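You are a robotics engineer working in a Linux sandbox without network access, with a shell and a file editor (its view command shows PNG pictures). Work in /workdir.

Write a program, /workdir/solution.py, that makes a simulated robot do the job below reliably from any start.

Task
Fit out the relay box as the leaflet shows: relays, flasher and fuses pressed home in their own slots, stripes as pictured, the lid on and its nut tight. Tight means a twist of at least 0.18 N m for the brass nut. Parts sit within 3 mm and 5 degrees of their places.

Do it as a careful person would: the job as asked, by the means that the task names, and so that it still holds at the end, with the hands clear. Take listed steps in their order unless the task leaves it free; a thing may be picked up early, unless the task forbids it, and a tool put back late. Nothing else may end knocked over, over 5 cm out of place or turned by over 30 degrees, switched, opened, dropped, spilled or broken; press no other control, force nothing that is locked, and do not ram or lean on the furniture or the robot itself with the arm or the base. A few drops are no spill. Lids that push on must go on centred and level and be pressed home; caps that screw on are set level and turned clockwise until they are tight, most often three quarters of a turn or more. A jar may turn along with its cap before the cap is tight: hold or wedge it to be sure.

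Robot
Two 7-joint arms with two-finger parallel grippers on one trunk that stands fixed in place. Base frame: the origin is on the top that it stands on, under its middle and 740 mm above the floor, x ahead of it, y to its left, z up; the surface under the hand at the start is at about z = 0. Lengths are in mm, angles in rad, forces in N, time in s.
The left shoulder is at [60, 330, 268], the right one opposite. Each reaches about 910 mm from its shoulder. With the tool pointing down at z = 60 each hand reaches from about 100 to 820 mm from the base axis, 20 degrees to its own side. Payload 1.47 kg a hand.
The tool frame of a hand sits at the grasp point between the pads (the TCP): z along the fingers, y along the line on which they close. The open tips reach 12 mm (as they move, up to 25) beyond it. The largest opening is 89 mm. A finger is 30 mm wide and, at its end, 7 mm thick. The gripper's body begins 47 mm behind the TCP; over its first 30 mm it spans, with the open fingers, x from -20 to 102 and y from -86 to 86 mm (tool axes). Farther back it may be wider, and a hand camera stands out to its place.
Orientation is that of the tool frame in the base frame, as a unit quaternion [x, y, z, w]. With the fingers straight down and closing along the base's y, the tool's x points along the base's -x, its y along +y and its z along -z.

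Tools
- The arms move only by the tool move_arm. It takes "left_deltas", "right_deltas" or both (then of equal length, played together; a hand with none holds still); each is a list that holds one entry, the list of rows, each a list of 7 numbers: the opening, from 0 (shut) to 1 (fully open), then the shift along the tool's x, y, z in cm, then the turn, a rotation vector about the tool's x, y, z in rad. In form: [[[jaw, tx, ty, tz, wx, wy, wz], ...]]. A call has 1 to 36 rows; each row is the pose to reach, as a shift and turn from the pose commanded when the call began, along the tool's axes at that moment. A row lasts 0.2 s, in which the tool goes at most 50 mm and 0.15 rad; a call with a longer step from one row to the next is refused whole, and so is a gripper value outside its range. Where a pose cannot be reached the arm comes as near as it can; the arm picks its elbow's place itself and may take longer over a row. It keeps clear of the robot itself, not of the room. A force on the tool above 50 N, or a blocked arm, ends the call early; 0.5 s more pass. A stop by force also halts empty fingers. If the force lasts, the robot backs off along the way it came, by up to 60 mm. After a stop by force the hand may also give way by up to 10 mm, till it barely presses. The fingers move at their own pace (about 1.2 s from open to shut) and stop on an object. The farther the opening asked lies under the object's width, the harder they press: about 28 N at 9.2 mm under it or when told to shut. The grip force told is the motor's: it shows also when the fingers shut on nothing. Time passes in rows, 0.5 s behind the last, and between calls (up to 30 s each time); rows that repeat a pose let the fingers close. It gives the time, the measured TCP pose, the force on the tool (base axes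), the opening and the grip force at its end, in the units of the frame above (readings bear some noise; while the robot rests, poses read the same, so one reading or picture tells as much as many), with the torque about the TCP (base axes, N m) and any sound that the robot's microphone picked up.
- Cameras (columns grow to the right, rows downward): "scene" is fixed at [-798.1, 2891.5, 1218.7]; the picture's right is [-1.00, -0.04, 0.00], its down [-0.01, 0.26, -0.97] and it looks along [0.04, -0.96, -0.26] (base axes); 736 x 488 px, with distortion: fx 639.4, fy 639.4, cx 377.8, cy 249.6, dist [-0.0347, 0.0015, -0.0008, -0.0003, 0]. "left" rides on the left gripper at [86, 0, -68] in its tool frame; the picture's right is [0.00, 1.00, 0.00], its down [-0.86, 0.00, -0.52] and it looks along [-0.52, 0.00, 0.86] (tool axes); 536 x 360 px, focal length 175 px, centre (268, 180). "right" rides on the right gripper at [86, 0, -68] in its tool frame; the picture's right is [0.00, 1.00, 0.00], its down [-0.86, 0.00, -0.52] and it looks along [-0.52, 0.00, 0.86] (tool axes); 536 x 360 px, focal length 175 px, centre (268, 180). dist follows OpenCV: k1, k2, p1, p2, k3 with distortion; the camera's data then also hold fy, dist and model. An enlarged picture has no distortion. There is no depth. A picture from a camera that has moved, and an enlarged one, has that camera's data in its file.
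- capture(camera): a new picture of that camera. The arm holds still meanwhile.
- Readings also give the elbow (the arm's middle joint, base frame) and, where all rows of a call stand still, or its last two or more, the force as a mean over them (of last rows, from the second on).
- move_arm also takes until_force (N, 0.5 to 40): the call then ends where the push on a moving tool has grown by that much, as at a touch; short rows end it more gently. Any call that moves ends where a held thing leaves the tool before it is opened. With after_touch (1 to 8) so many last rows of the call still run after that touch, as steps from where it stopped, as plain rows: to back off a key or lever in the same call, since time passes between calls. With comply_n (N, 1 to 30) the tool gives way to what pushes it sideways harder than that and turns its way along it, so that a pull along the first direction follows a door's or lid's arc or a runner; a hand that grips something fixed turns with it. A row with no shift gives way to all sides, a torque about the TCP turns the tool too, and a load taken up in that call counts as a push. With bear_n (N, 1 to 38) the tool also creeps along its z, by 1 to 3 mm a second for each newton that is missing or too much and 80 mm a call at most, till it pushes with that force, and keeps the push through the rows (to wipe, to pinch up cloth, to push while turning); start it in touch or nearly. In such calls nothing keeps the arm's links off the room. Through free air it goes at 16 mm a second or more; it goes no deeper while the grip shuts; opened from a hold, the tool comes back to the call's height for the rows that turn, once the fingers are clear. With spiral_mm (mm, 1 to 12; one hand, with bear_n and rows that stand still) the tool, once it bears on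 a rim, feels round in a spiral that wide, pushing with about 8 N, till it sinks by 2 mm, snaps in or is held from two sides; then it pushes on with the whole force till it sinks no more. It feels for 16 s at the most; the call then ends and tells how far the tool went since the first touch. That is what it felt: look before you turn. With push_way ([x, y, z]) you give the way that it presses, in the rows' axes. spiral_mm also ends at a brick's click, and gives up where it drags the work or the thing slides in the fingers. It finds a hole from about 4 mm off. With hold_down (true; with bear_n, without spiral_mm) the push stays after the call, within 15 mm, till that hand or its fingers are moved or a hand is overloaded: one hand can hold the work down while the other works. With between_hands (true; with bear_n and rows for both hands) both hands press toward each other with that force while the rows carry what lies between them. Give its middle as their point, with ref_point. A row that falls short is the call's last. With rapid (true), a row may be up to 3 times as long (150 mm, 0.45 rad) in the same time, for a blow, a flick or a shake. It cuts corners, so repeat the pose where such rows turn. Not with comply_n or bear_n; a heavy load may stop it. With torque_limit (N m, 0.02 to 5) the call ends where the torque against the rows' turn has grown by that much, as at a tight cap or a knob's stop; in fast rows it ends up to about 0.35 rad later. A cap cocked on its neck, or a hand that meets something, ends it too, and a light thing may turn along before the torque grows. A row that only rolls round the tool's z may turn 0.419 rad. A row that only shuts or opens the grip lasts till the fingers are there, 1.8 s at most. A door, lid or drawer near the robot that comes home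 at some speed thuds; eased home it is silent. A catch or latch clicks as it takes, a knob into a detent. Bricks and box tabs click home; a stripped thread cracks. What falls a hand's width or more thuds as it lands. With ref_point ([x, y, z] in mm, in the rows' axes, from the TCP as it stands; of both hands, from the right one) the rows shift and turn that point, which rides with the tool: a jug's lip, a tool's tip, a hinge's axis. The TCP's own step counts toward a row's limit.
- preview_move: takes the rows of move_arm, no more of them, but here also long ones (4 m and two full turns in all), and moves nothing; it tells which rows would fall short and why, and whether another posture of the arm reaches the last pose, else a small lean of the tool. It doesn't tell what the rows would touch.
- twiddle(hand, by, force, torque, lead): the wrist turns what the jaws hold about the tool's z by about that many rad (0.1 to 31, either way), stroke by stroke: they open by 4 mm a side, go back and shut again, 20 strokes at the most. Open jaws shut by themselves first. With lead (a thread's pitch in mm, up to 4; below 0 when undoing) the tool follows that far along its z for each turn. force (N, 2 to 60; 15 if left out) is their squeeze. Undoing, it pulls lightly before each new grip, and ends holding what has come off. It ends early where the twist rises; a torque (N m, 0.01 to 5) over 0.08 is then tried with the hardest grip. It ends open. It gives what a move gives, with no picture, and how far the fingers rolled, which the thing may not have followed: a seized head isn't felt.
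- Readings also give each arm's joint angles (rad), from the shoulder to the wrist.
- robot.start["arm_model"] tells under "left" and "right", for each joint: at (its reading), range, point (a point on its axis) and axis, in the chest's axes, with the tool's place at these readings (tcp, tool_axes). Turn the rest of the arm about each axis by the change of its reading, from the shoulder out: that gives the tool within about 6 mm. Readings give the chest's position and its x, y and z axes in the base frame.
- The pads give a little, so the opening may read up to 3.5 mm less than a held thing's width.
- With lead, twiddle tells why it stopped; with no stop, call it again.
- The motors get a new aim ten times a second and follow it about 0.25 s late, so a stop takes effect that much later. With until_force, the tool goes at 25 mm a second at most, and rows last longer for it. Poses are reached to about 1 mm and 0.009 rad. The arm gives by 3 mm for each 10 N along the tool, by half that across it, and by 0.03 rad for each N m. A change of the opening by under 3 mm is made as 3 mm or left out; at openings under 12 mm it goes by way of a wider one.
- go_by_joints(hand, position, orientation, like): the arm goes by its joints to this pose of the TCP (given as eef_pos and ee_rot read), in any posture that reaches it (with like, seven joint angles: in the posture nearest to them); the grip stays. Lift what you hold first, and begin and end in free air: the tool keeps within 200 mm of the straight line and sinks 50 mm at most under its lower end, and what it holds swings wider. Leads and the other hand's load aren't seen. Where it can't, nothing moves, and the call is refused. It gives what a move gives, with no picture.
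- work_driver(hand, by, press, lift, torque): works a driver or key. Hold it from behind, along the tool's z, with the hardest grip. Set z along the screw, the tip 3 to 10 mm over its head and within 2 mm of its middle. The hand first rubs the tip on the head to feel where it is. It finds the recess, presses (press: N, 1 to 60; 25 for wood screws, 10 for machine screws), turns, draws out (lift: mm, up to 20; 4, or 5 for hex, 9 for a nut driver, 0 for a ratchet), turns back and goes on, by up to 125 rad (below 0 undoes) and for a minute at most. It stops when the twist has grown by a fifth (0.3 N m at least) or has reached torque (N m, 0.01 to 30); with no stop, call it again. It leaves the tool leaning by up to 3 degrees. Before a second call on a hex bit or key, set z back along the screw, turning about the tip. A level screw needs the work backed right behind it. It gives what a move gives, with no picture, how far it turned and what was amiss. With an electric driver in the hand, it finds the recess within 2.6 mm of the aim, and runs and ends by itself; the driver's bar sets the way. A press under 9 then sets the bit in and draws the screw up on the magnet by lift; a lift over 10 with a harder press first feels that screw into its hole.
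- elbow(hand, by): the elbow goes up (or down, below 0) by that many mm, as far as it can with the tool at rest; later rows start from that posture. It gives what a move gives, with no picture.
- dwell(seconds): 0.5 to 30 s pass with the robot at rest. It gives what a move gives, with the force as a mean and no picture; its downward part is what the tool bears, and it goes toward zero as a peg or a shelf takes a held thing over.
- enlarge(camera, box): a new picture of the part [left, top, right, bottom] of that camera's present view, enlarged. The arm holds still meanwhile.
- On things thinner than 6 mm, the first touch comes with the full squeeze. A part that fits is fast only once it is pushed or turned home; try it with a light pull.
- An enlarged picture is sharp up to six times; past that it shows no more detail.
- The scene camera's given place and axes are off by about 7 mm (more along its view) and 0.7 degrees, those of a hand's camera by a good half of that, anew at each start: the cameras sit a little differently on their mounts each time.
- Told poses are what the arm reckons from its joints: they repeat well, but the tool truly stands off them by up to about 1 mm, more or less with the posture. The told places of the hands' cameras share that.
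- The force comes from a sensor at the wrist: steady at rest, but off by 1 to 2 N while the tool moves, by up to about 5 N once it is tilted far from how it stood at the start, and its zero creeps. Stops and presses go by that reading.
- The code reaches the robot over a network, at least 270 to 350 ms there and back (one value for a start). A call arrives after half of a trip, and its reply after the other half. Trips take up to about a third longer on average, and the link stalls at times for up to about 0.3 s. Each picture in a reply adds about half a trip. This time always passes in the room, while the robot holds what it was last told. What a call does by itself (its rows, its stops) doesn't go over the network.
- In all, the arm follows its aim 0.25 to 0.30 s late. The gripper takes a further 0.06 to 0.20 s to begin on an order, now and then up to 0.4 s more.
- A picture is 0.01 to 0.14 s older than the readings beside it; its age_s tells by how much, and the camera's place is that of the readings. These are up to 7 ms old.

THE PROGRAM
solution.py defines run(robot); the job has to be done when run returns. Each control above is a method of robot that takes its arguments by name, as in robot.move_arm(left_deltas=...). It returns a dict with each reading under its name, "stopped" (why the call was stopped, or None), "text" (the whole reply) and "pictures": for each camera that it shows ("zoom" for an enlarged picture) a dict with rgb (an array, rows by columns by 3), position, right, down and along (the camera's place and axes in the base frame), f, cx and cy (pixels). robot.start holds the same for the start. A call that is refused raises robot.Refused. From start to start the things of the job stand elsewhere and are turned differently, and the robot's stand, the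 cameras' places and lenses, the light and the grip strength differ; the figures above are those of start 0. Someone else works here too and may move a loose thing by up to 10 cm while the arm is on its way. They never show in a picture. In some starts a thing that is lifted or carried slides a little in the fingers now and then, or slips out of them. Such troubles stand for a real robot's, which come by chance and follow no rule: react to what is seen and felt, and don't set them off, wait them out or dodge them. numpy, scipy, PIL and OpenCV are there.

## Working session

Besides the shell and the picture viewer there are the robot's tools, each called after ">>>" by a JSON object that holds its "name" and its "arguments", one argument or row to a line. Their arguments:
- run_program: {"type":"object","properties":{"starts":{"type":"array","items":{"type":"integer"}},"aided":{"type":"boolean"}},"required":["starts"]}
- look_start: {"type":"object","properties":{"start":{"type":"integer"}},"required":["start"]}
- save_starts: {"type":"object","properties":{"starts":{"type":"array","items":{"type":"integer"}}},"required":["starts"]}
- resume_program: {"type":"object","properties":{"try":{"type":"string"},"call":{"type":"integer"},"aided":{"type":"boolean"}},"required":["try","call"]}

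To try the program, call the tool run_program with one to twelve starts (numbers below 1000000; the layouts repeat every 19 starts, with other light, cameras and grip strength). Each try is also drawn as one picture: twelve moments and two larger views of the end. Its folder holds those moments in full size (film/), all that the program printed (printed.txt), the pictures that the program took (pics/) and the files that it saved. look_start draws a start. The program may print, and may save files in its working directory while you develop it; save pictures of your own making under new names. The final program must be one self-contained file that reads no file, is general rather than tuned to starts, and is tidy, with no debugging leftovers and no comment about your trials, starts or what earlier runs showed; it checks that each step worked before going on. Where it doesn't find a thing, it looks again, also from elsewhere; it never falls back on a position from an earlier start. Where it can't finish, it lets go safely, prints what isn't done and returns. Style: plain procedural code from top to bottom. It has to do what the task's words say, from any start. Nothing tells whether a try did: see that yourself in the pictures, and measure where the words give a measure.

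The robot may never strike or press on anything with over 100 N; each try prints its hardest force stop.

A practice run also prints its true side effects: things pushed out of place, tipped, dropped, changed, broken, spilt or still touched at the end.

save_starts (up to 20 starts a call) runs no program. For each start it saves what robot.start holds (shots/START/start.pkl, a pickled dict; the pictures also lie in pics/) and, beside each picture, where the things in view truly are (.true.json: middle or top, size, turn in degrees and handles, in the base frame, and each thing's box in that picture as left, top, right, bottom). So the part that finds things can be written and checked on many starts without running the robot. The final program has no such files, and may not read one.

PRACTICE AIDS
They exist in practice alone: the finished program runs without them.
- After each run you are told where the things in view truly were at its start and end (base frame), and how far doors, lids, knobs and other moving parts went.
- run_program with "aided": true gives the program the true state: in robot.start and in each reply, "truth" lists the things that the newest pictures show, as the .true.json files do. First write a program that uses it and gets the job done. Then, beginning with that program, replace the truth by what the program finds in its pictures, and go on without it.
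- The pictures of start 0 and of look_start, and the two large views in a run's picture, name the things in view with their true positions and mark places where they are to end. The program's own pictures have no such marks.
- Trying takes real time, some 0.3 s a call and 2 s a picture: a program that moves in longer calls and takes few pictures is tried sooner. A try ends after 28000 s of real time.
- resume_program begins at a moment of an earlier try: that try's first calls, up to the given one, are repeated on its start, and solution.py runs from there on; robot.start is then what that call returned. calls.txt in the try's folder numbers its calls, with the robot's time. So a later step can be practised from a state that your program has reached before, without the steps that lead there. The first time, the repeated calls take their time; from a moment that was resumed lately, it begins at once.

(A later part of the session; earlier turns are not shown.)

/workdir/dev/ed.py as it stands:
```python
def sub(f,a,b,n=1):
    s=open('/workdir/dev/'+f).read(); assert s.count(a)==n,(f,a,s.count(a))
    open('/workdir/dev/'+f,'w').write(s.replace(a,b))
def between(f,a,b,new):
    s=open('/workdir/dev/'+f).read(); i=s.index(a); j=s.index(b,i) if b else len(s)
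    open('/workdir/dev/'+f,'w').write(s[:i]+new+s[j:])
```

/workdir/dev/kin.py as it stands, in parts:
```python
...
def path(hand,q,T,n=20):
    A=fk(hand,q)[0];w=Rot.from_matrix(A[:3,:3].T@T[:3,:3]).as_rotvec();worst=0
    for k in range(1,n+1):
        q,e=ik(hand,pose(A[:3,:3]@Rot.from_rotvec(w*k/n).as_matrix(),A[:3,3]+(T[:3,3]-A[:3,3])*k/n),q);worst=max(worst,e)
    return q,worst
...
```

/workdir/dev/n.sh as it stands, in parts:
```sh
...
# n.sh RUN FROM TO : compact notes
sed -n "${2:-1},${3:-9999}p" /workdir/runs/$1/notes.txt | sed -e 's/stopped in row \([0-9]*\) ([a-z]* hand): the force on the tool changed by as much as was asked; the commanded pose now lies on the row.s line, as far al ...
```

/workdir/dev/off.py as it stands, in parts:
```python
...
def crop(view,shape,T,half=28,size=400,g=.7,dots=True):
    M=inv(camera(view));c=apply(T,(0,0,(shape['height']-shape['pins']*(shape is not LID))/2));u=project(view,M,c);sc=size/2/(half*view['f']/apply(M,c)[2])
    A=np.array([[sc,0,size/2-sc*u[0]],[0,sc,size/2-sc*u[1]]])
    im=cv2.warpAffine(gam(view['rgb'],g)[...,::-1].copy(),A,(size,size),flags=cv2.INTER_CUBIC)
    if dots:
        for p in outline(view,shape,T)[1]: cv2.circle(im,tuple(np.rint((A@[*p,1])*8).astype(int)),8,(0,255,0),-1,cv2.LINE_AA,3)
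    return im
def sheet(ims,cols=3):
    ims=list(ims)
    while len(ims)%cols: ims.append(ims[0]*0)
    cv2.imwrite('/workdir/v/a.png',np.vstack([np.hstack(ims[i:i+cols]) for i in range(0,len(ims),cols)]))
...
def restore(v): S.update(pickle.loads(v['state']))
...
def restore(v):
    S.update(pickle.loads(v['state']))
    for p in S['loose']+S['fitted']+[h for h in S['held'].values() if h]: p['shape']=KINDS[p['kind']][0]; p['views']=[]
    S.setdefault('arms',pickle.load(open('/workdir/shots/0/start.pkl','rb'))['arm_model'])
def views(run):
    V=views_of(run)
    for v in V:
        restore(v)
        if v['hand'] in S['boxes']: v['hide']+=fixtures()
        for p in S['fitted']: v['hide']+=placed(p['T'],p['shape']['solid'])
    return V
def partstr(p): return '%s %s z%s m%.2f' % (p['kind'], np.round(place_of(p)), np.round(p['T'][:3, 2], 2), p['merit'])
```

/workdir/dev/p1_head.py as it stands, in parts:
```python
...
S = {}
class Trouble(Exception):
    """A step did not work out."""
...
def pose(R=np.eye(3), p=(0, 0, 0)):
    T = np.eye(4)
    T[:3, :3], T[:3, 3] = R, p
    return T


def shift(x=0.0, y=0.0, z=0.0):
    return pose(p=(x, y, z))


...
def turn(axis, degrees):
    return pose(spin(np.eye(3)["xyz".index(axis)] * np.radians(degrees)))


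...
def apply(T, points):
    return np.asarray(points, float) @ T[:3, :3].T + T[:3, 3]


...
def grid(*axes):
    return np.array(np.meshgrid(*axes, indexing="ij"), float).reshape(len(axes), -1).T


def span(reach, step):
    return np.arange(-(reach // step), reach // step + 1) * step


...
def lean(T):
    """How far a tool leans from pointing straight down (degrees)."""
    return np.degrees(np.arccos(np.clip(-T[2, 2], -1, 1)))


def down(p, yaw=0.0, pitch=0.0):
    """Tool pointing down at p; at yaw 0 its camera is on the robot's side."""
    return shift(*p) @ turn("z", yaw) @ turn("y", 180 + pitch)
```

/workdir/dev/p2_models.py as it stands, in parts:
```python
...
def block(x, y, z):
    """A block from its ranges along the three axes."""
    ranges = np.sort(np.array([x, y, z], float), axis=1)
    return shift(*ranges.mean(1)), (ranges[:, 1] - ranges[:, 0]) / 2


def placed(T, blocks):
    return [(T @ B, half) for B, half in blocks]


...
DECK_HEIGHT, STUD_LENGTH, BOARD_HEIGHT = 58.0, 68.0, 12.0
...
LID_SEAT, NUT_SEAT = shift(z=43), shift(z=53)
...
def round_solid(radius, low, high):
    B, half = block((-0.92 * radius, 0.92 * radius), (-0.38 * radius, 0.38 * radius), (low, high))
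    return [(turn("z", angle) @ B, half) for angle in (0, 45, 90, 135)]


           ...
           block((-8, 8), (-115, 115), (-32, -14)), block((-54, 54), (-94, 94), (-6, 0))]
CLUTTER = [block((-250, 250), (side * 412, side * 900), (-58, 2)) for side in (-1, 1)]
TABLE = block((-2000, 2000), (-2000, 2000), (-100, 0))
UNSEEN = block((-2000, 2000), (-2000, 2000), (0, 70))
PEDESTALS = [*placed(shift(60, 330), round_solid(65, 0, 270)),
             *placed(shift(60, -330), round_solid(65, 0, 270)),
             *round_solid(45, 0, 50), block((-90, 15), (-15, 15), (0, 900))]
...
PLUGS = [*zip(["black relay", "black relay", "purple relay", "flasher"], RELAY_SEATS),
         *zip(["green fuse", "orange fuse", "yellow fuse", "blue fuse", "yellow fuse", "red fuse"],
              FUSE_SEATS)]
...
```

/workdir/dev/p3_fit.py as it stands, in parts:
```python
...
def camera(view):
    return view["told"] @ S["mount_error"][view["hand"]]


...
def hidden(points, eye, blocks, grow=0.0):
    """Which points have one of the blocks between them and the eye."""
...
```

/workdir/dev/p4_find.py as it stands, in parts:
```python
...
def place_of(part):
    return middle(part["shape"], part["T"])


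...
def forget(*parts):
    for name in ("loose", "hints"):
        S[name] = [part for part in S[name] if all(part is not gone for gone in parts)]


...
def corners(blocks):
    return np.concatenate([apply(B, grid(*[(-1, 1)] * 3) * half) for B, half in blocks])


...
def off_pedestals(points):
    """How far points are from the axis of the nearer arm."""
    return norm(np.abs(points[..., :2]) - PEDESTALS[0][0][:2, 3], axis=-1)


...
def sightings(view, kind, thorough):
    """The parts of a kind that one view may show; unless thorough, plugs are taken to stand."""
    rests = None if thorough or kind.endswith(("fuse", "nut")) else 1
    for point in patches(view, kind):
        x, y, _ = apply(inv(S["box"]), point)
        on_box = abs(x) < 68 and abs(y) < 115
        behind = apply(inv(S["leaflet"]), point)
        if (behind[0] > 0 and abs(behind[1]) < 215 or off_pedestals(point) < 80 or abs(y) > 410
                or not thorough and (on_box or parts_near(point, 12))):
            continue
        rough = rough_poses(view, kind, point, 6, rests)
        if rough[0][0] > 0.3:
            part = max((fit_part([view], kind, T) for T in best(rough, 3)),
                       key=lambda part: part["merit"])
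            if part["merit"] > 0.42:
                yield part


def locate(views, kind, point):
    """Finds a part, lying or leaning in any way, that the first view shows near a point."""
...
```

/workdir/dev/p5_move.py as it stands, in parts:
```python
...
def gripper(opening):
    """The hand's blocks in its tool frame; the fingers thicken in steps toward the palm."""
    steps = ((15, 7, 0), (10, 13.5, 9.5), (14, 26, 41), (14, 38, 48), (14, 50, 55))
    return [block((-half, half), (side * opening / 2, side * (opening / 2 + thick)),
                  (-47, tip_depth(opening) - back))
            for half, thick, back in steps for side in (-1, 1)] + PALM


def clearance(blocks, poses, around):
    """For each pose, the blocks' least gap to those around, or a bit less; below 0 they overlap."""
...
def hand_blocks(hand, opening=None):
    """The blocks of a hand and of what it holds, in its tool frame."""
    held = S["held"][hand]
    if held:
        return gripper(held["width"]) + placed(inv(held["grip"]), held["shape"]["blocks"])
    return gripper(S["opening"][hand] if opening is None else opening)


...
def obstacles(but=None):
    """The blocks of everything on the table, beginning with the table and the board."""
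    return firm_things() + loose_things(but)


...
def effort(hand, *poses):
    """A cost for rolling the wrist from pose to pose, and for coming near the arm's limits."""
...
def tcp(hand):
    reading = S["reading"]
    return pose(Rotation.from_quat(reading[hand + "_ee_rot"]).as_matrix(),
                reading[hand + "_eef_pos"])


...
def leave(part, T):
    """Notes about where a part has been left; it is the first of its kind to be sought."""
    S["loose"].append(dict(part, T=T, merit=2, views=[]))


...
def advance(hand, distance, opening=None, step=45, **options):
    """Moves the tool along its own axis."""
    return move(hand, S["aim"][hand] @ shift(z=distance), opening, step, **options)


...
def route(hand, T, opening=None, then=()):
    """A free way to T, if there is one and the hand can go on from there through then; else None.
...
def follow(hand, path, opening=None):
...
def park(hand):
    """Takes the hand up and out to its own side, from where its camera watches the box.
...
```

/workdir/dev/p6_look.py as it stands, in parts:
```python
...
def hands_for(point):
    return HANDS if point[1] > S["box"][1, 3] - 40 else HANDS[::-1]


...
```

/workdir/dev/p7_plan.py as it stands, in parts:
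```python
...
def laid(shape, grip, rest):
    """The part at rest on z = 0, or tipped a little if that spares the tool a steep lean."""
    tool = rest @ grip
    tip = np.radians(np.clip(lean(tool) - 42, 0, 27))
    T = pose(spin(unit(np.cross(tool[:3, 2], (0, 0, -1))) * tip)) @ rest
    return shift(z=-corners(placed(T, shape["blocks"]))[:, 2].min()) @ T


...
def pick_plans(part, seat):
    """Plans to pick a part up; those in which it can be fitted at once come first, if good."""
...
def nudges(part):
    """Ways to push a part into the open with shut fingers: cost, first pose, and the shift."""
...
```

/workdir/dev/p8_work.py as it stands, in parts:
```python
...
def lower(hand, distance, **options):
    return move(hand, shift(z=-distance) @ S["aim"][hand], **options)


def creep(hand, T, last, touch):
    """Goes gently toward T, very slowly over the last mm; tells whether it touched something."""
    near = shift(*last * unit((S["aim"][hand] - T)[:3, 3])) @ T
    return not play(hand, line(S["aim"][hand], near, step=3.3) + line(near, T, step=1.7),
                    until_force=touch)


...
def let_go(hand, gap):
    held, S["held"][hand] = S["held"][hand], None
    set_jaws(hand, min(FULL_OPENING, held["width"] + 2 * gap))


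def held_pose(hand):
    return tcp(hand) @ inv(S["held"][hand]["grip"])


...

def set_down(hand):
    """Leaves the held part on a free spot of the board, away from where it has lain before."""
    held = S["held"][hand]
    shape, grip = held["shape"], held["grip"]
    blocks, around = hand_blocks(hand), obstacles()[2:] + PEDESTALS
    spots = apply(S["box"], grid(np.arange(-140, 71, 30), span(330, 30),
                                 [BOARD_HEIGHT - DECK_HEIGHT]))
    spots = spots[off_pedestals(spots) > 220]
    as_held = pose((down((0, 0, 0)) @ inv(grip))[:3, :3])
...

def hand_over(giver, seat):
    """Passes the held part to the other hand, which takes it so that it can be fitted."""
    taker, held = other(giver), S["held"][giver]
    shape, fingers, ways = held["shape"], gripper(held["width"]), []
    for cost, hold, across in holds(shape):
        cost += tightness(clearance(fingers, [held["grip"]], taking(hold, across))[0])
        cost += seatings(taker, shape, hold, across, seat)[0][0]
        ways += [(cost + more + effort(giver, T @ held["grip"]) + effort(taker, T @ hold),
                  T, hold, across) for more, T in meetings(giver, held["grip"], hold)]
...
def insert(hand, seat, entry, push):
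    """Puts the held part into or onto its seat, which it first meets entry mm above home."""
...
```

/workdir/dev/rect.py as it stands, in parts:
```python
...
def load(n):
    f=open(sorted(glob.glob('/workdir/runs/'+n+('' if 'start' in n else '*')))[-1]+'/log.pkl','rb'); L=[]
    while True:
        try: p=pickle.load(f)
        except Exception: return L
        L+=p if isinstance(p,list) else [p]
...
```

```bash
cd /workdir; sed -n 718,728p runs/022_start35/notes.txt | grep pic; cat > dev/t23.py <<'E'
exec(open('/workdir/dev/off.py').read())
V=views(sys.argv[1]); k=int(sys.argv[2]); kind=sys.argv[3]
restore(V[k]); part=[p for p in S['loose'] if p['kind']==kind][-1]; print(partstr(part), part['T'])
ims=[crop(V[j],part['shape'],part['T'],half=45,size=500) for j in eval(sys.argv[4])]
sheet(ims,len(ims))
print([t for t in V[eval(sys.argv[4])[0]]['truth'] if norm(t['centre']-place_of(part))<30])
E
grep -n 'pic ' runs/022_start35/notes.txt | sed -n '/#57[0-9]\]/p;/#58[0-9]\]/p' | head
```

```text
[988 #571] pic 112 l close_views
[991 #573] pic 113 l close_views
721:[988 #571] pic 112 l close_views
723:[991 #573] pic 113 l close_views
733:[1003 #578] pic 114 l close_views
735:[1006 #580] pic 115 l close_views
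743:[1015 #583] pic 116 l survey
744:[1015 #584] pic 117 l survey
745:[1015 #585] pic 118 l survey
746:[1015 #586] pic 119 l survey
747:[1015 #587] pic 120 l survey
748:[1015 #588] pic 121 l survey
```

```bash
cd /workdir; cat > dev/t23.py <<'E'
exec(open('/workdir/dev/off.py').read())
def toolstr(T): return '%s l%.0f c%.0f' % (np.round(T[:3, 3], 1), lean(T), np.degrees(np.arctan2(-T[1, 0], -T[0, 0])))
V=views(sys.argv[1]); k=int(sys.argv[2]); kind=sys.argv[3]
restore(V[k+1]); S['missed']=[]
old=[p for p in S['loose'] if p['kind']==kind][-1]; forget(old)
part=locate([V[k],V[k+1]],kind,place_of(old)); S['loose'].append(part); print(partstr(part), part['T'])
ims=[crop(V[j],part['shape'],part['T'],half=45,size=500) for j in (k,k+1)]
sheet(ims,len(ims))
print([t for t in V[k]['truth'] if norm(t['centre']-place_of(part))<30])
print(corners(placed(part['T'],part['shape']['blocks']))[:,2].min())
seat=dict(PLUGS+[('nut',NUT_SEAT),('lid',LID_SEAT)])[kind]
for p in list(pick_plans(part,seat))[:16]:
    T=part['T']@p['grip']; ob=obstacles(but=part); g=gripper(p['width']+2*p['gap'])
    C=np.array([[clearance([b],[shift(z=2.3)@T],[o])[0] for o in ob] for b in g])
    k=np.argsort(C.ravel())[:3]
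    print('%.1f'%p['cost'],p['hand'][0],p['then'],p['width'],p['gap'],toolstr(T),[(*map(int,np.unravel_index(i,C.shape)),round(float(C.ravel()[i]),1)) for i in k])
N=list(nudges(part)); print(len(N))
ways = [(cost + effort(hand, first, push @ first) + 1.2 * rank, hand, first, push) for cost, first, push in N for rank, hand in enumerate(hands_for(place_of(part)))]
for c,h,first,push in sorted(ways,key=lambda w:w[0])[:6]:
    print('%.1f'%c,h,toolstr(first),first[:3,2],push[:3,3], 'room', clearance(gripper(0),[shift(z=2.3)@first],obstacles(but=part)[2:]))
E
python3 dev/t23.py 022_start35 112 'yellow fuse'
```

```text
yellow fuse [414. 334.  12.] z[-0.75  0.61 -0.27] m0.86 [[ -0.67  -0.    -0.75 421.69]
 [ -0.68   0.4    0.61 327.89]
 [  0.3    0.92  -0.27  14.92]
 [  0.     0.     0.     1.  ]]
[{'name': 'blade fuse', 'centre': [419.0, 331.0, 13.0], 'size': [9.0, 29.0, 34.0], 'yaw': 90.0, 'tilt': 104, 'foot_top_z': [0.0, 25.0]}]
0.7097280539799371
329.5 l pass 24.4 1.5 [439.9 318.9  35.3] l46 c120 [(14, 11, -30.3), (8, 10, 1.2), (1, 1, 2.8)]
329.6 l pass 24.4 1.5 [439.9 318.9  35.3] l46 c-60 [(14, 11, -30.3), (9, 10, 1.2), (0, 1, 2.8)]
340.6 r pass 24.4 1.5 [439.9 318.9  35.3] l46 c-60 [(14, 11, -30.3), (9, 10, 1.2), (0, 1, 2.8)]
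340.7 r pass 24.4 1.5 [439.9 318.9  35.3] l46 c120 [(14, 11, -30.3), (8, 10, 1.2), (1, 1, 2.8)]
0
```

View /workdir/v/a.png

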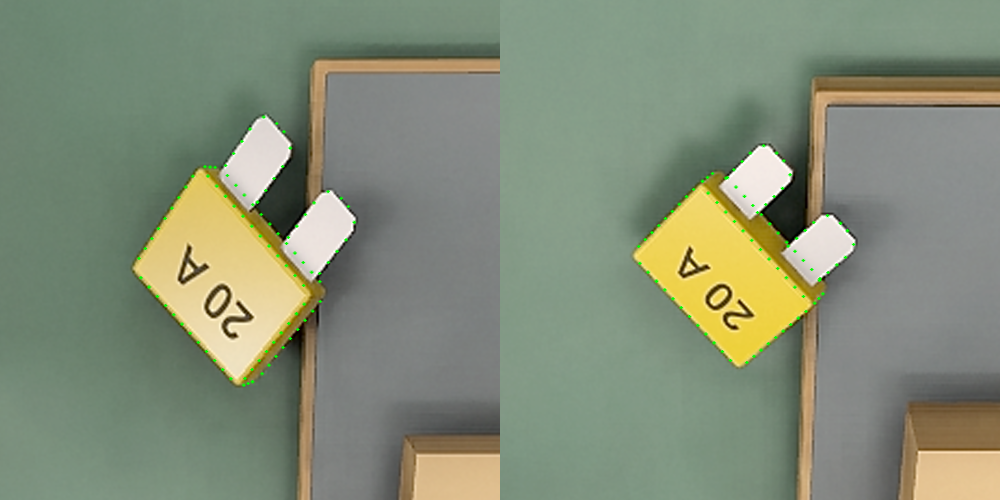

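```bash
cd /workdir; python3 - <<'E'
import json,glob,numpy as np
seen={}
for s in range(19):
    T=[]
    for f in glob.glob('shots/%d/**/*.true.json'%s,recursive=True):
        d=json.load(open(f)); T+= d if isinstance(d,list) else d.get('things',[])
    box=[t for t in T if t['name']=='relay box'][0]
    key='centre' if 'centre' in box else 'middle'
    for t in T:
        if any(k in t['name'] for k in ('fuse','relay','flasher','nut','lid','leaflet')): continue
        seen.setdefault(t['name'],set()).add((tuple(np.round(np.subtract(t[key],box[key])[:2]).astype(int).tolist()),t[key][2],tuple(t['size']),t.get('yaw')))
for k,v in seen.items(): print(k,sorted(v)[:5])
E
python3 - <<'E'
import sys;sys.path.insert(0,'/workdir/dev')
from rect import load
L=load('022_start35')
print({t['name']:(t['centre'],t['size'],t.get('yaw')) for p in L for t in p['truth'] or [] if not any(k in t['name'] for k in ('fuse','relay','flasher','nut','lid'))})
E
```

```text
{'ignition coil box': ([302.0, 425.0, 28.0], [110.0, 50.0, 55.0], -84.0), 'wiring leaflet': ([581.0, -42.0, 133.0], [420.0, 193.0, 265.0], -90.0), 'brake cylinder': ([202.0, 420.0, 23.0], [92.0, 38.0, 46.0], -102.0), 'wiring board': ([312.0, -50.0, 15.0], [740.0, 270.0, 30.0], -90.0), 'red tape gun': ([315.0, -525.0, 29.0], [307.0, 125.0, 58.0], 0.0)}Traceback (most recent call last):
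  File "<stdin>", line 11, in <module>
KeyError: 'size'
```

View /workdir/runs/022_start35/film.png

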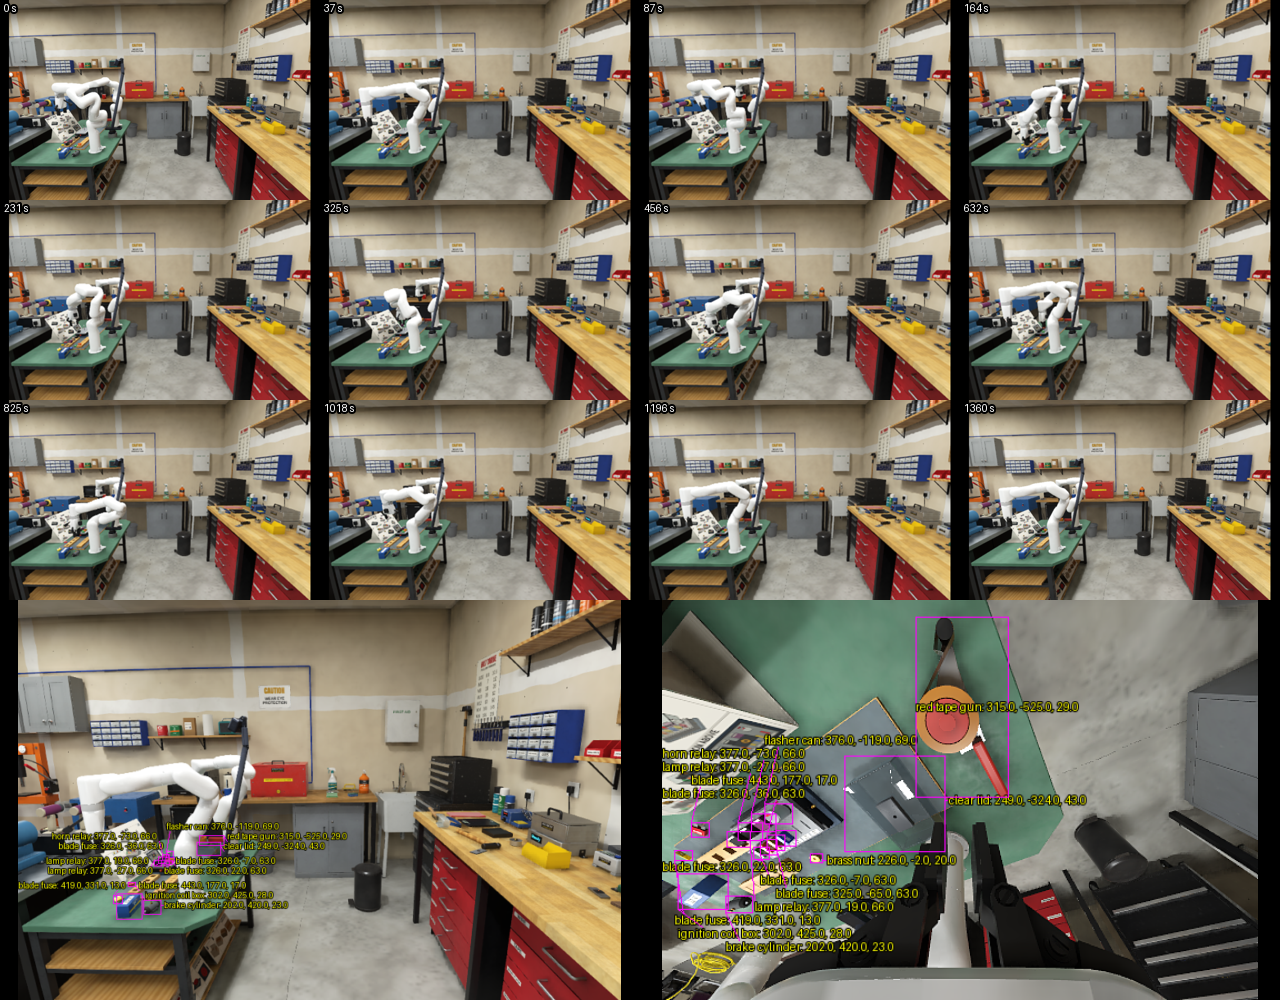

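```bash
cd /workdir; python3 - <<'E'
exec(open('dev/ed.py').read())
sub('p2_models.py','''CLUTTER = [block((-250, 250), (side * 412, side * 900), (-58, 2)) for side in (-1, 1)]
''','''# Where the bench's other things stand, off the ends of the board.
CLUTTER = [block((-200, -5), (413, 560), (-58, 2)), block((-200, 135), (-560, -409), (-58, 2))]
''')
sub('p4_find.py','''        if (behind[0] > 0 and abs(behind[1]) < 215 or off_pedestals(point) < 80 or abs(y) > 410
                or not thorough''','''        if (behind[0] > 0 and abs(behind[1]) < 215 or off_pedestals(point) < 80 or abs(y) > 490
                or hidden(point[None], camera(view)[:3, 3], placed(S["box"], CLUTTER))[0]
                or not thorough''')
E
python3 dev/t23.py 022_start35 112 'yellow fuse'
```

```text
yellow fuse [414. 334.  12.] z[-0.75  0.61 -0.27] m0.86 [[ -0.67  -0.    -0.75 421.69]
 [ -0.68   0.4    0.61 327.89]
 [  0.3    0.92  -0.27  14.92]
 [  0.     0.     0.     1.  ]]
[{'name': 'blade fuse', 'centre': [419.0, 331.0, 13.0], 'size': [9.0, 29.0, 34.0], 'yaw': 90.0, 'tilt': 104, 'foot_top_z': [0.0, 25.0]}]
0.7097280539799371
2.3 l pass 29.2 4.5 [431.1 327.5  35.2] l17 c136 [(0, 1, 4.9), (0, 0, 6.6), (1, 1, 8.0)]
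2.5 l pass 29.2 4.5 [431.1 327.5  35.2] l17 c-44 [(1, 1, 4.9), (1, 0, 6.6), (0, 1, 8.0)]
2.6 l pass 29.2 4.5 [427.  332.   36.3] l24 c141 [(0, 0, 5.0), (1, 1, 6.3), (0, 1, 6.8)]
2.8 l pass 29.2 4.5 [427.  332.   36.3] l24 c-39 [(1, 0, 5.0), (0, 1, 6.3), (1, 1, 6.8)]
3.9 l lay 34.3 4.5 [422.3 344.2  33.7] l16 c-130 [(0, 0, 5.1), (1, 1, 7.7), (8, 9, 9.9)]
3.9 l lay 34.3 4.5 [411.6 332.3  36.3] l24 c-134 [(0, 0, 5.0), (0, 1, 5.5), (1, 1, 6.6)]
4.0 l lay 34.3 4.5 [422.3 344.2  33.7] l16 c50 [(1, 0, 5.1), (0, 1, 7.7), (9, 9, 9.9)]
4.1 l lay 34.3 4.5 [411.6 332.3  36.3] l24 c46 [(1, 0, 5.0), (1, 1, 5.5), (0, 1, 6.6)]
4.1 l pass 24.4 4.5 [435.4 324.7  38.5] l24 c141 [(0, 1, 4.1), (1, 1, 7.5), (0, 0, 7.6)]
4.3 l pass 24.4 4.5 [435.4 324.7  38.5] l24 c-39 [(1, 1, 4.1), (0, 1, 7.5), (1, 0, 7.6)]
4.3 l lay 29.2 4.5 [413.9 344.1  34.9] l22 c132 [(0, 0, 4.0), (1, 1, 5.3), (2, 0, 12.0)]
4.5 l lay 29.2 4.5 [413.9 344.1  34.9] l22 c-48 [(1, 0, 4.0), (0, 1, 5.3), (3, 0, 12.0)]
4.5 l pass 24.4 4.5 [439.3 320.5  37.4] l17 c136 [(0, 1, 3.2), (1, 1, 9.2), (0, 0, 9.3)]
4.5 l lay 34.3 4.5 [414.2 335.9  37.3] l36 c-139 [(0, 0, 5.2), (1, 1, 6.7), (0, 1, 12.4)]
4.6 l lay 29.2 4.5 [422.7 336.4  37. ] l33 c127 [(0, 0, 4.7), (1, 1, 6.0), (2, 0, 13.0)]
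4.6 l lay 29.2 4.5 [422.8 336.2  36.7] l35 c146 [(0, 0, 4.4), (1, 1, 5.8), (0, 1, 12.4)]
34
-24.1 left [376.6 334.5  27.1] l0 c180 [-0.  0. -1.] [25.  0.  0.] room [15.37]
-24.1 left [376.6 334.5  27.1] l0 c180 [-0.  0. -1.] [50.  0.  0.] room [15.37]
-24.1 left [379.4 343.7  27.1] l0 c165 [-0.  0. -1.] [24.15 -6.47  0.  ] room [15.37]
-23.9 left [381.1 334.5  31.2] l25 c180 [-0.42  0.   -0.91] [25.  0.  0.] room [16.35]
-23.9 left [381.1 334.5  31.2] l25 c180 [-0.42  0.   -0.91] [50.  0.  0.] room [16.35]
-23.8 left [383.7 342.5  31.2] l25 c165 [-0.41  0.11 -0.91] [24.15 -6.47  0.  ] room [17.04]
```

```bash
cd /workdir; for s in 22 28 30 24; do echo == $s; grep -n '\*' runs/022_start$s/notes.txt | sed -e 's/  */ /g' | cut -c1-150 | grep -E 'picked|TROUBLE|nudge|no way' | grep -vE 'relay|flasher'; done
```

```text
== 22
349:[444 #258] *picked green fuse l lay cost 3.5 w34 gap4.5 [308. 296.8 37.7] l0 c-178
369:[486 #279] *picked green fuse l pass cost 2.3 w29 gap4.5 [214. 106.1 37.7] l0 c149
454:[599 #350] *picked orange fuse l pass cost 3.6 w29 gap2.5 [424.3 332.1 38.5] l0 c73
536:[704 #419] *picked yellow fuse l lay cost 3.6 w34 gap4.5 [301.3 365.9 38.1] l0 c-142
538:[710 #421] *TROUBLE in set_down the yellow fuse slipped out of the fingers
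564:[746 #441] *picked yellow fuse l lay cost 3.7 w29 gap4.5 [240.8 122.3 38.2] l0 c110
583:[782 #461] *picked yellow fuse l pass cost 2.3 w29 gap4.5 [213.8 46.4 37.7] l0 c150
667:[893 #531] *picked blue fuse l pass cost 2.6 w29 gap4.5 [429. 268.3 37.7] l0 c-45
751:[1004 #604] *picked yellow fuse l pass cost 5.6 w24 gap2.5 [225.2 148.7 37.8] l0 c-153
830:[1106 #673] *picked red fuse l fit cost 0.4 w9 gap4.5 [237.9 236.3 65.1] l0 c179
909:[1194 #727] *picked lid r fit cost 0.7 w40 gap4.5 [ 358.1 -230. 89. ] l0 c-117
988:[1294 #795] *picked nut r lay cost 3.3 w27 gap4.5 [156. -29.8 33.9] l7 c-6
1009:[1338 #816] *picked nut r fit cost 0.3 w27 gap4.5 [ 206.1 -128.2 39.1] l0 c-96
== 28
366:[473 #263] *picked green fuse l pass cost 2.7 w29 gap4.5 [211.6 -32.6 37.4] l0 c180
445:[570 #327] *picked orange fuse l lay cost 7.9 w34 gap4.5 [259.6 284.1 39.9] l15 c-167
465:[613 #348] *picked orange fuse l pass cost 2.7 w29 gap4.5 [164.4 -27.9 37.4] l0 c30
546:[717 #412] *picked yellow fuse l lay cost 4.3 w34 gap4.5 [245. 329.9 39.3] l15 c166
565:[758 #432] *picked yellow fuse r pass cost 2.4 w29 gap4.5 [ 162.4 -123.1 37.6] l0 c150
647:[869 #499] *picked blue fuse l lay cost 4.0 w29 gap4.5 [188.2 274.8 60.3] l30 c90
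668:[913 #521] *picked blue fuse r pass cost 3.4 w29 gap4.5 [156. -64.8 37.5] l3 c-90
752:[1012 #587] *picked yellow fuse l lay cost 3.6 w29 gap4.5 [290.3 365.1 38.2] l0 c113
772:[1054 #608] *picked yellow fuse r pass cost 2.3 w29 gap4.5 [ 162.5 -115.7 37.6] l0 c-150
849:[1150 #673] *picked red fuse l lay cost 3.5 w29 gap4.5 [389.6 345.2 38.1] l0 c142
872:[1196 #694] *picked red fuse l pass cost 2.5 w29 gap4.5 [194.1 91.2 37.3] l0 c-150
953:[1304 #759] *picked lid r fit cost 0.6 w40 gap4.5 [ 276.2 -330.9 88.9] l0 c176
1032:[1406 #826] *picked nut l lay cost 8.0 w27 gap4.5 [114.1 17.6 34.5] l31 c7
1052:[1452 #847] *picked nut r pass cost 3.7 w14 gap4.5 [ 266.8 -207.1 48.7] l0 c-161
== 30
372:[463 #277] *picked green fuse l lay cost 3.6 w29 gap4.5 [379.8 195.8 38.4] l0 c-136
398:[516 #299] *picked green fuse l lay cost 3.9 w29 gap4.5 [371. 132.8 37.2] l1 c30
425:[566 #320] *picked green fuse l pass cost 2.9 w29 gap4.5 [242.2 128.5 37.7] l0 c30
497:[658 #381] *picked orange fuse l lay cost 3.5 w29 gap4.5 [387.9 296.4 38.3] l0 c126
519:[701 #401] *picked orange fuse l lay cost 3.5 w29 gap4.5 [378.9 227.8 38.2] l0 c-150
542:[746 #423] *picked orange fuse l pass cost 3.2 w29 gap4.5 [192.7 43.7 37.6] l2 c30
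614:[843 #485] *picked yellow fuse l lay cost 3.6 w34 gap4.5 [312.4 328.1 37.7] l0 c-92
636:[881 #505] *picked yellow fuse l lay cost 3.5 w34 gap4.5 [373. 275.9 37.7] l0 c-180
660:[925 #525] *picked yellow fuse l pass cost 2.6 w29 gap4.5 [248. 137. 37.6] l0 c90
740:[1024 #589] *picked blue fuse l lay cost 3.5 w29 gap4.5 [250.1 216.3 38.1] l0 c139
760:[1064 #609] *picked blue fuse l pass cost 2.9 w29 gap4.5 [192. 43.5 37.5] l0 c30
833:[1163 #672] *picked yellow fuse r pass cost 2.4 w29 gap4.5 [203.3 -93.8 37.2] l0 c169
915:[1270 #743] *TROUBLE in pick_up the fingers missed the red fuse
963:[1294 #789] *no way red fuse 1s
968:[1319 #794] *nudge red fuse [198. 318. 16.] z[-0.29 -0.96 -0. ] m0.85 True red fuse [248. 319. 16.] z[-0.29 -0.96 -0. ] m2.00 1s
987:[1348 #808] *picked red fuse l pass cost 4.5 w29 gap4.5 [241.1 334.7 35.1] l15 c86
1065:[1455 #871] *picked lid r fit cost 0.8 w40 gap4.5 [ 308.8 -294.1 89.3] l0 c94
1141:[1544 #934] *picked nut l fit cost 1.5 w27 gap4.5 [129.3 -27.7 39. ] l0 c25
== 24
354:[475 #258] *picked green fuse l lay cost 5.2 w29 gap4.5 [417.2 349.8 31.8] l9 c-180
376:[517 #278] *TROUBLE in pick_up the fingers missed the green fuse
406:[564 #298] *picked green fuse l lay cost 3.5 w29 gap4.5 [379.3 256.6 38.3] l0 c-144
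432:[609 #318] *picked green fuse l lay cost 3.5 w29 gap4.5 [382.1 156.9 38.2] l0 c-150
454:[660 #340] *picked green fuse l pass cost 2.8 w29 gap4.5 [164.2 2.4 37.5] l0 c30
530:[758 #405] *picked orange fuse l lay cost 3.6 w34 gap4.5 [367.5 351.3 37.6] l0 c-174
550:[797 #425] *picked orange fuse l lay cost 3.5 w34 gap4.5 [376.9 272.6 37.6] l0 c180
572:[837 #445] *picked orange fuse l lay cost 3.5 w34 gap4.5 [374.5 272.2 37.6] l0 c180
597:[892 #466] *picked orange fuse l pass cost 3.1 w29 gap4.5 [151.8 -27.5 37.5] l0 c-30
678:[1003 #534] *picked yellow fuse l lay cost 3.6 w29 gap4.5 [250.5 228.2 38.4] l0 c-149
699:[1050 #556] *picked yellow fuse l pass cost 2.8 w29 gap4.5 [164.1 2.5 37.6] l0 c30
778:[1151 #618] *picked blue fuse l lay cost 4.0 w34 gap4.5 [264.3 313.4 40. ] l15 c167
798:[1195 #638] *picked blue fuse l pass cost 2.8 w29 gap4.5 [164. -26.9 37.5] l0 c30
876:[1296 #701] *picked yellow fuse l pass cost 2.4 w29 gap4.5 [188.8 98.3 37.4] l0 c90
955:[1400 #769] *picked red fuse l pass cost 2.3 w29 gap4.5 [183.4 67.4 37.7] l0 c160
1032:[1509 #831] *picked lid r fit cost 0.7 w40 gap4.5 [ 307.2 -262.4 89.1] l0 c-89
1106:[1603 #893] *picked nut r fit cost 0.3 w27 gap4.5 [ 153.9 -124.9 39.1] l0 c-88
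```

```bash
cd /workdir; sed -n 531,575p runs/022_start24/notes.txt | sed -e 's/  */ /g' | cut -c1-140
```

```text
[761 #407] mv8 l [380.4 273.2 82.3] l0 c-180 F [0.2, 0.1, -0.4] w 34.0 g 27.9 q -0.1 -0.2 0.2 2.7 0.1 0.6 0.1 
[765 #408] mv21 l [380.1 273.1 38. ] l0 c-180 F [0.3, -0.4, 0.7] w 34.0 g 27.9 q -0.1 -0.1 0.3 2.8 0.0 0.4 0.1 {'until_force': 4} stopped in
[766 #409] mv1 l [380. 273.3 38.6] l0 c-180 F [0.2, -0.3, -0.3] w 34.0 g 28.3 q -0.1 -0.1 0.3 2.8 0.0 0.4 0.1 
[768 #410] mv1 l [380. 273.3 38.5] l0 c180 F [0.2, -0.5, -0.2] w 42.8 g 0.0 q -0.1 -0.1 0.3 2.8 0.0 0.4 0.1 
[769 #411] mv2 l [380.3 273.4 89. ] l0 c180 F [0.1, -0.3, 0.1] w 42.8 g 0.1 q -0.1 -0.2 0.2 2.7 0.1 0.6 0.1 
[774 #413] mv11 l [320.6 518.4 340. ] l0 c-150 F [0.3, -0.1, -0.3] w 14.8 g 0.1 q -0.4 -0.5 -0.2 2.2 -0.1 1.5 -0.0 
[778 #415] mv7 l [293.9 280.4 171.9] l0 c-180 F [0.2, -0.2, -0.2] w 60.0 g 0.0 q 0.0 -0.8 0.2 2.9 0.2 1.1 0.1 
[778 #416] pic 85 l close_views
[780 #417] mv2 l [377.3 279.4 169. ] l0 c-180 F [0.0, -0.3, -0.2] w 60.0 g 0.0 q -0.1 -0.4 0.2 2.6 0.1 0.9 0.1 
[780 #418] pic 86 l close_views
[780 #418] locate orange fuse [369. 279. 16.] z[ 0. 1. -0.] m0.94 0.7s
[780 #418] locate nut [332. 338. 6.] z[-0.86 0.01 0.5 ] m0.19 1.0s
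[780 #418] *examine orange fuse [368. 280. 17.] -> orange fuse [369. 279. 16.] z[ 0. 1. -0.] m0.94 2.1s
[787 #420] mv4 l [377.3 272.1 91.9] l0 c-180 F [0.1, -0.2, -0.2] w 43.1 g 0.1 q -0.1 -0.3 0.3 2.7 0.1 0.7 0.1 
[787 #421] pic 87 l pick_up
[792 #422] mv20 l [376.5 272.8 36.7] l0 c180 F [0.1, -0.5, 0.0] w 43.1 g 0.1 q -0.1 -0.1 0.3 2.8 0.0 0.4 0.1 {'until_force': 6}
[794 #423] mv1 l [377.3 272.1 37.5] l0 c-180 F [0.1, 0.0, 1.1] w 34.0 g 28.1 q -0.1 -0.1 0.3 2.8 0.0 0.4 0.1 
[796 #424] mv3 l [376.5 272.3 57.7] l0 c-180 F [0.2, -0.2, -0.2] w 34.0 g 26.2 q -0.1 -0.1 0.3 2.8 0.1 0.5 0.1 
[797 #425] mv1 l [376.6 272.1 87.4] l0 c180 F [0.2, -0.7, 0.1] w 34.0 g 28.2 q -0.1 -0.2 0.3 2.8 0.1 0.6 0.1 
[797 #425] *picked orange fuse l lay cost 3.5 w34 gap4.5 [376.9 272.6 37.6] l0 c180
[800 #427] mv7 l [376.8 272.8 82.7] l0 c-180 F [0.1, -0.4, -0.1] w 34.0 g 28.0 q -0.1 -0.2 0.3 2.8 0.1 0.6 0.1 
[805 #428] mv21 l [376.9 272.7 37.4] l0 c-180 F [0.6, -0.6, 0.8] w 34.0 g 28.1 q -0.1 -0.1 0.3 2.8 0.0 0.4 0.1 {'until_force': 4} stopped in
[806 #429] mv1 l [377.1 272.8 38.4] l0 c-180 F [0.2, -0.3, -0.2] w 34.0 g 27.3 q -0.1 -0.1 0.3 2.8 0.0 0.4 0.1 
[808 #430] mv1 l [377.1 272.8 38.3] l0 c-180 F [0.1, -0.4, -0.1] w 42.0 g 0.0 q -0.1 -0.1 0.3 2.8 0.0 0.4 0.1 
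[809 #431] mv2 l [376.6 272.6 88.4] l0 c-180 F [0.3, -0.2, 0.0] w 42.0 g 0.1 q -0.1 -0.3 0.2 2.8 0.1 0.6 0.1 
[812 #433] mv11 l [320.3 520.4 340.1] l0 c-150 F [0.1, -0.4, -0.2] w 15.2 g 0.1 q -0.4 -0.5 -0.2 2.2 -0.1 1.5 -0.0 
[815 #435] mv7 l [293.4 279.1 169.4] l0 c-180 F [0.1, -0.5, -0.3] w 59.7 g 0.1 q 0.0 -0.8 0.2 2.9 0.2 1.1 0.1 
[815 #436] pic 88 l close_views
[818 #437] mv2 l [378.1 279.7 169.8] l0 c-180 F [0.3, -0.5, -0.3] w 59.7 g 0.0 q -0.1 -0.4 0.2 2.6 0.1 0.9 0.1 
[818 #438] pic 89 l close_views
[818 #438] locate orange fuse [368. 279. 16.] z[ 0.01 1. -0. ] m0.94 0.7s
[818 #438] locate nut [319. 283. 33.] z[ 0. 1. -0.] m0.17 1.3s
[818 #438] locate nut [318. 254. 32.] z[-0.02 -0.99 0.12] m0.32 1.3s
[818 #438] locate nut [333. 335. 8.] z[-0.87 0.01 0.5 ] m0.23 1.1s
[818 #438] *examine orange fuse [369. 280. 17.] -> orange fuse [368. 279. 16.] z[ 0.01 1. -0. ] m0.94 4.7s
[827 #440] mv4 l [375.2 272.5 93.1] l0 c180 F [0.2, -0.1, 0.0] w 43.5 g 0.0 q -0.1 -0.3 0.3 2.8 0.1 0.7 0.1 
[827 #441] pic 90 l pick_up
[832 #442] mv20 l [375.2 272.2 37.6] l0 c180 F [0.1, -0.3, 0.1] w 43.5 g 0.1 q -0.1 -0.1 0.3 2.8 0.0 0.4 0.1 {'until_force': 6}
[834 #443] mv1 l [375.3 272.1 37.8] l0 c180 F [0.2, -0.4, 0.2] w 34.0 g 28.2 q -0.1 -0.1 0.3 2.8 0.0 0.4 0.1 
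[836 #444] mv3 l [375.1 272.3 58. ] l0 c180 F [0.2, -0.3, -0.2] w 34.0 g 27.6 q -0.1 -0.2 0.3 2.8 0.1 0.5 0.1 
[837 #445] mv1 l [374.7 271.8 88. ] l0 c179 F [0.0, -0.1, 0.1] w 34.0 g 28.3 q -0.1 -0.3 0.3 2.8 0.1 0.6 0.1 
[837 #445] *picked orange fuse l lay cost 3.5 w34 gap4.5 [374.5 272.2 37.6] l0 c180
[842 #447] mv21 l [157.4 -38.7 84. ] l0 c60 F [0.2, -0.2, -0.3] w 34.0 g 27.4 q 0.7 -0.0 0.6 2.6 0.1 0.6 -0.8 
[848 #448] mv21 l [158.3 -38.8 37.7] l0 c60 F [0.0, 0.0, 0.4] w 34.0 g 28.2 q 0.7 0.1 0.6 2.6 -0.1 0.5 -0.7 {'until_force': 4} stopped in ro
[849 #449] mv1 l [158.1 -38.8 38.7] l0 c60 F [-0.1, -0.3, -0.1] w 34.0 g 27.4 q 0.7 0.1 0.6 2.6 -0.1 0.5 -0.7 
```

```bash
cd /workdir; python3 - <<'E'
exec(open('dev/ed.py').read())
between('p8_work.py','def set_down(hand):','def hand_over(','''def free_spots(part):
    """Spots on the board, each after a cost for being cramped or near where the part has lain."""
    spots = apply(S["box"], grid(np.arange(-140, 71, 30), span(330, 30),
                                 [BOARD_HEIGHT - DECK_HEIGHT]))
    spots = spots[off_pedestals(spots) > 220]
    rooms = clearance(round_solid(28 + max(part["shape"]["half"]), 0, 30),
                      [shift(*spot) for spot in spots], obstacles()[2:])
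    return [(1.5 * (norm((S["used"] - spot)[:, :2], axis=1) < 60).sum() - min(room, 10) / 7, spot)
            for room, spot in zip(rooms, spots)]


def set_down(hand):
    """Leaves the held part on a free spot of the board."""
    held = S["held"][hand]
    shape, grip = held["shape"], held["grip"]
    blocks, around = hand_blocks(hand), obstacles()[2:] + PEDESTALS
    as_held = pose((down((0, 0, 0)) @ inv(grip))[:3, :3])
    S["used"].append(held["T"][:3, 3])
    places = [(cost, shift(*spot) @ turn("z", yaw))
              for cost, spot in free_spots(held) for yaw in range(0, 360, 60)]
    ways = []
    for rest in [*shape["layings"], as_held]:
        T = laid(shape, grip, rest)
        floor = clearance(gripper(held["width"])[:-4], [T @ grip], [TABLE])[0]
        if lean(T @ grip) < 58 and floor > -2.5 or rest is as_held:
            tools = [place @ T @ grip for _, place in places]
            rooms = clearance(blocks, tools, around).clip(max=30)
            ways += [(cost + 5 * (rest is as_held) + lean(tool) / 60 - room / 10
                      + effort(hand, tool) + norm((tool - tcp(hand))[:2, 3]) / 400, tool)
                     for (cost, _), tool, room in zip(places, tools, rooms) if room > 8]
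    for _, tool in sorted(ways, key=lambda way: way[0])[:90:3]:
        path = route(hand, shift(z=45) @ tool, then=[tool])
        if path:
            follow(hand, path)
            creep(hand, shift(z=-9) @ tool, 14, 4)
            if (tcp(hand) - tool)[2, 3] < 14:
                lower(hand, -0.7)
                leave(held, held_pose(hand))
                let_go(hand, 4)
                advance(hand, -50)
                return
            lower(hand, -30)
    park(hand)
    raise Trouble("there is no room to set the %s down" % held["kind"])


''')
E
cat > dev/t24.py <<'E'
exec(open('/workdir/dev/off.py').read())
V=views(sys.argv[1]); restore(V[int(sys.argv[2])]); kind=sys.argv[3]
part=[p for p in S['loose'] if p['kind']==kind][-1]; forget(part); S['used']=[part['T'][:3,3]]
t=time.time(); F=free_spots(part); print(time.time()-t, S['box'][:3,3])
xs=sorted({round(s[0]) for c,s in F}); 
for x in np.arange(-140,71,30):
    print('%4d'%x,' '.join(next(('%4.1f'%c for c,s in F if norm(apply(inv(S['box']),s)[:2]-(x,y))<1),'   .') for y in span(330,30)[::-1]))
E
python3 dev/t24.py 022_start24 87 'orange fuse'; sed -n 370,380p runs/022_start24/notes.txt | sed -e 's/  */ /g' | cut -c1-220;  sed -n 905,968p runs/022_start30/notes.txt | sed -e 's/  */ /g' | cut -c1-200 | grep -v preview
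```

```text
0.013982772827148438 [297.56  -0.98  58.03]
-140    .    .    .    .    .    .    .  2.6  0.7  1.3  0.7 -1.4 -1.4 -1.4  2.6  2.7    .    .    .    .    .    .    .
-110    .    .    .    .    .    .  2.6  3.1  3.1  1.3  1.3 -0.5 -0.5 -0.5  0.6  2.4    .    .    .    .    .    .    .
 -80    .    .    .    .    .    .  2.6  3.1  3.1  2.3  2.3  2.3  2.3  2.3  2.3  2.0  0.6    .    .    .    .    .    .
 -50    .    .    .    .  1.3  1.3  0.6  2.3  2.3  2.3  2.3  2.3  2.3  2.3  2.3  2.3  3.4  4.9  4.9    .    .    .    .
 -20    .  2.6  2.6  2.6  2.6  2.6  2.6  2.6  2.3  2.3  2.3  2.3  2.3  2.3  2.3  2.3  3.4  6.6  6.8  6.5  6.1    .    .
  10  2.6  2.6  2.6  2.6  2.6  2.6  2.6  2.6  2.3  2.3  2.3  2.3  2.3  2.3  2.3  2.3  3.5  6.4  6.3  6.0  5.6  5.3  5.0
  40  2.6  4.1  4.1  4.1  2.6  2.6  2.6  2.6  2.3  2.3  2.3  2.3  2.3  2.3  2.3  2.3  3.5  5.7  5.5  5.2  4.9  4.6  4.3
  70  1.3  2.8  2.8  2.8  2.8  1.3  1.3  2.3  2.3  2.3  2.3  2.3  2.3  2.3  2.3  2.3  3.5  4.8  4.8  4.5  4.2  3.9  3.5
[499 #272] *examine green fuse [378. 274. 18.] -> green fuse [378. 274. 16.] z[ 0.86 0.5 -0. ] m0.87 4.5s
[508 #274] mv7 l [380.8 275.8 93.5] l0 c-150 F [0.1, -0.3, -0.2] w 38.4 g 0.0 q -0.1 -0.3 0.3 2.7 0.1 0.7 0.6 
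[508 #275] pic 60 l pick_up
[513 #276] mv20 l [382. 276.2 39.1] l0 c-150 F [0.2, -0.3, 0.1] w 38.4 g 0.0 q -0.2 -0.1 0.3 2.8 0.0 0.4 0.7 {'until_force': 6}
[515 #277] mv1 l [381.8 276.2 38.9] l0 c-150 F [0.1, -0.3, 0.0] w 0.0 g 19.6 q -0.2 -0.1 0.3 2.8 0.0 0.4 0.7 
[517 #278] mv1 l [381.8 276.2 38.9] l0 c-150 F [0.1, -0.3, 0.0] w 38.0 g 0.1 q -0.2 -0.1 0.3 2.8 0.0 0.4 0.7 
[517 #278] *TROUBLE in pick_up the fingers missed the green fuse
[518 #279] mv2 l [381.1 275.7 88.7] l0 c-150 F [0.7, -0.4, -0.4] w 38.0 g 0.1 q -0.1 -0.2 0.3 2.7 0.1 0.6 0.6 
[523 #281] mv11 l [320.8 520.5 338.6] l0 c-150 F [0.3, -0.2, -0.1] w 14.8 g 0.0 q -0.4 -0.5 -0.2 2.2 -0.1 1.5 0.0 
[526 #283] mv7 l [302.4 274.3 169.5] l0 c180 F [0.1, -0.2, -0.3] w 59.7 g 0.0 q 0.0 -0.8 0.2 2.8 0.2 1.1 0.1 
[526 #284] pic 61 l close_views
[1247 #734] locate blue fuse [242. 388. 39.] z[ 0.09 -0.86 -0.5 ] m0.52 1.1s
[1247 #734] locate nut [191. 301. 6.] z[ 0.29 0.95 -0.07] m0.18 1.8s
[1247 #734] *examine red fuse [195. 322. 4.] -> red fuse [198. 318. 16.] z[-0.29 -0.96 -0. ] m0.88 4.2s
[1258 #736] mv15 l [320.4 519.7 340.5] l0 c-150 F [0.0, 0.2, -0.4] w 15.2 g 0.0 q -0.2 -0.6 -0.3 2.2 -0.2 1.5 0.1 
[1263 #738] mv21 r [203.4 334. 139.6] l0 c-107 F [-0.1, -1.2, -0.8] w 38.0 g 0.0 q 1.0 1.0 0.7 1.0 -0.6 1.3 0.3 
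[1264 #739] mv2 r [203.1 333.2 92.5] l0 c-107 F [-0.3, -0.6, -0.3] w 38.0 g 0.0 q 1.0 1.0 0.7 1.1 -0.6 1.2 0.4 
[1264 #740] pic 143 r pick_up
[1268 #741] mv20 r [202.9 333. 50.4] l0 c-107 F [-0.3, -0.9, -0.7] w 38.0 g 0.0 q 1.0 1.1 0.7 1.1 -0.7 1.2 0.4 {'until_force': 6} right hand out of reach, approached as far as the arm can: row 14 (row
[1270 #742] mv1 r [202.9 333.1 50.7] l0 c-107 F [-0.2, -0.9, -0.7] w 38.0 g 0.1 q 1.0 1.1 0.7 1.1 -0.7 1.2 0.4 
[1270 #743] mv1 r [202.9 333.1 50.6] l0 c-107 F [-0.1, -1.0, -0.9] w 38.0 g 0.0 q 1.0 1.1 0.7 1.1 -0.7 1.2 0.4 
[1270 #743] *TROUBLE in pick_up the fingers missed the red fuse
[1272 #744] mv2 r [202.7 333.1 101.5] l0 c-107 F [-0.2, -0.9, -1.1] w 38.0 g 0.0 q 1.0 1.0 0.7 1.1 -0.6 1.3 0.4 
[1277 #746] mv21 r [ 311.8 -479.3 327.9] l0 c155 F [-0.1, -0.9, -0.5] w 15.2 g 0.0 q -0.3 -0.7 -0.2 2.3 -0.1 1.5 0.0 
[1278 #747] mv1 r [ 319.6 -519.1 340.2] l0 c150 F [-0.2, -0.9, -0.7] w 15.2 g 0.2 q -0.3 -0.5 -0.2 2.2 -0.1 1.5 0.0 
[1283 #749] mv15 l [199.4 391.8 169.2] l0 c90 F [0.3, 0.3, -0.6] w 60.1 g 0.2 q 0.2 -1.5 -0.5 3.0 -0.5 1.6 -1.4 
[1283 #750] pic 144 l close_views
[1284 #751] mv2 l [282.9 383.4 168.2] l1 c90 F [0.1, 0.5, -0.2] w 60.1 g 0.0 q 0.4 -1.0 -0.6 2.9 -0.5 1.3 -1.3 
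[1284 #752] pic 145 l close_views
[1284 #752] locate red fuse [198. 318. 16.] z[-0.29 -0.96 -0. ] m0.85 0.8s
[1284 #752] locate nut [174. 293. 24.] z[-0.01 1. -0.01] m0.27 1.7s
[1284 #752] locate nut [188. 271. 30.] z[-0. 0.99 -0.11] m0.17 1.1s
[1284 #752] *examine red fuse [198. 318. 16.] -> red fuse [198. 318. 16.] z[-0.29 -0.96 -0. ] m0.85 4.0s
[1294 #754] mv15 l [319.3 520.3 340.3] l0 c-150 F [0.3, 0.4, -0.6] w 14.5 g 0.1 q -0.1 -0.6 -0.4 2.2 -0.2 1.5 0.1 
[1294 #789] *no way red fuse 1s
[1308 #791] mv10 l [192. 319.2 92.5] l25 c-180 F [0.5, 0.7, -0.4] w 0.0 g 23.0 q 0.2 -0.6 -0.1 3.0 -0.0 1.2 0.1 
[1313 #792] mv20 l [169.4 318.7 43.6] l25 c-180 F [0.2, 0.4, -0.4] w 0.0 g 22.9 q 0.2 -0.5 -0.1 3.1 -0.1 1.0 0.1 {'until_force': 6}
[1317 #793] mv16 l [219.9 318.7 43.8] l25 c180 F [0.0, 0.5, 0.1] w 0.0 g 22.5 q 0.2 -0.3 -0.2 2.9 -0.0 0.9 0.1 {'until_force': 8}
[1319 #794] mv4 l [243. 318.2 93.3] l25 c180 F [0.1, 0.7, 0.0] w 0.0 g 22.9 q 0.2 -0.4 -0.1 2.8 -0.0 1.1 0.1 
[1319 #794] *nudge red fuse [198. 318. 16.] z[-0.29 -0.96 -0. ] m0.85 True red fuse [248. 319. 16.] z[-0.29 -0.96 -0. ] m2.00 1s
```

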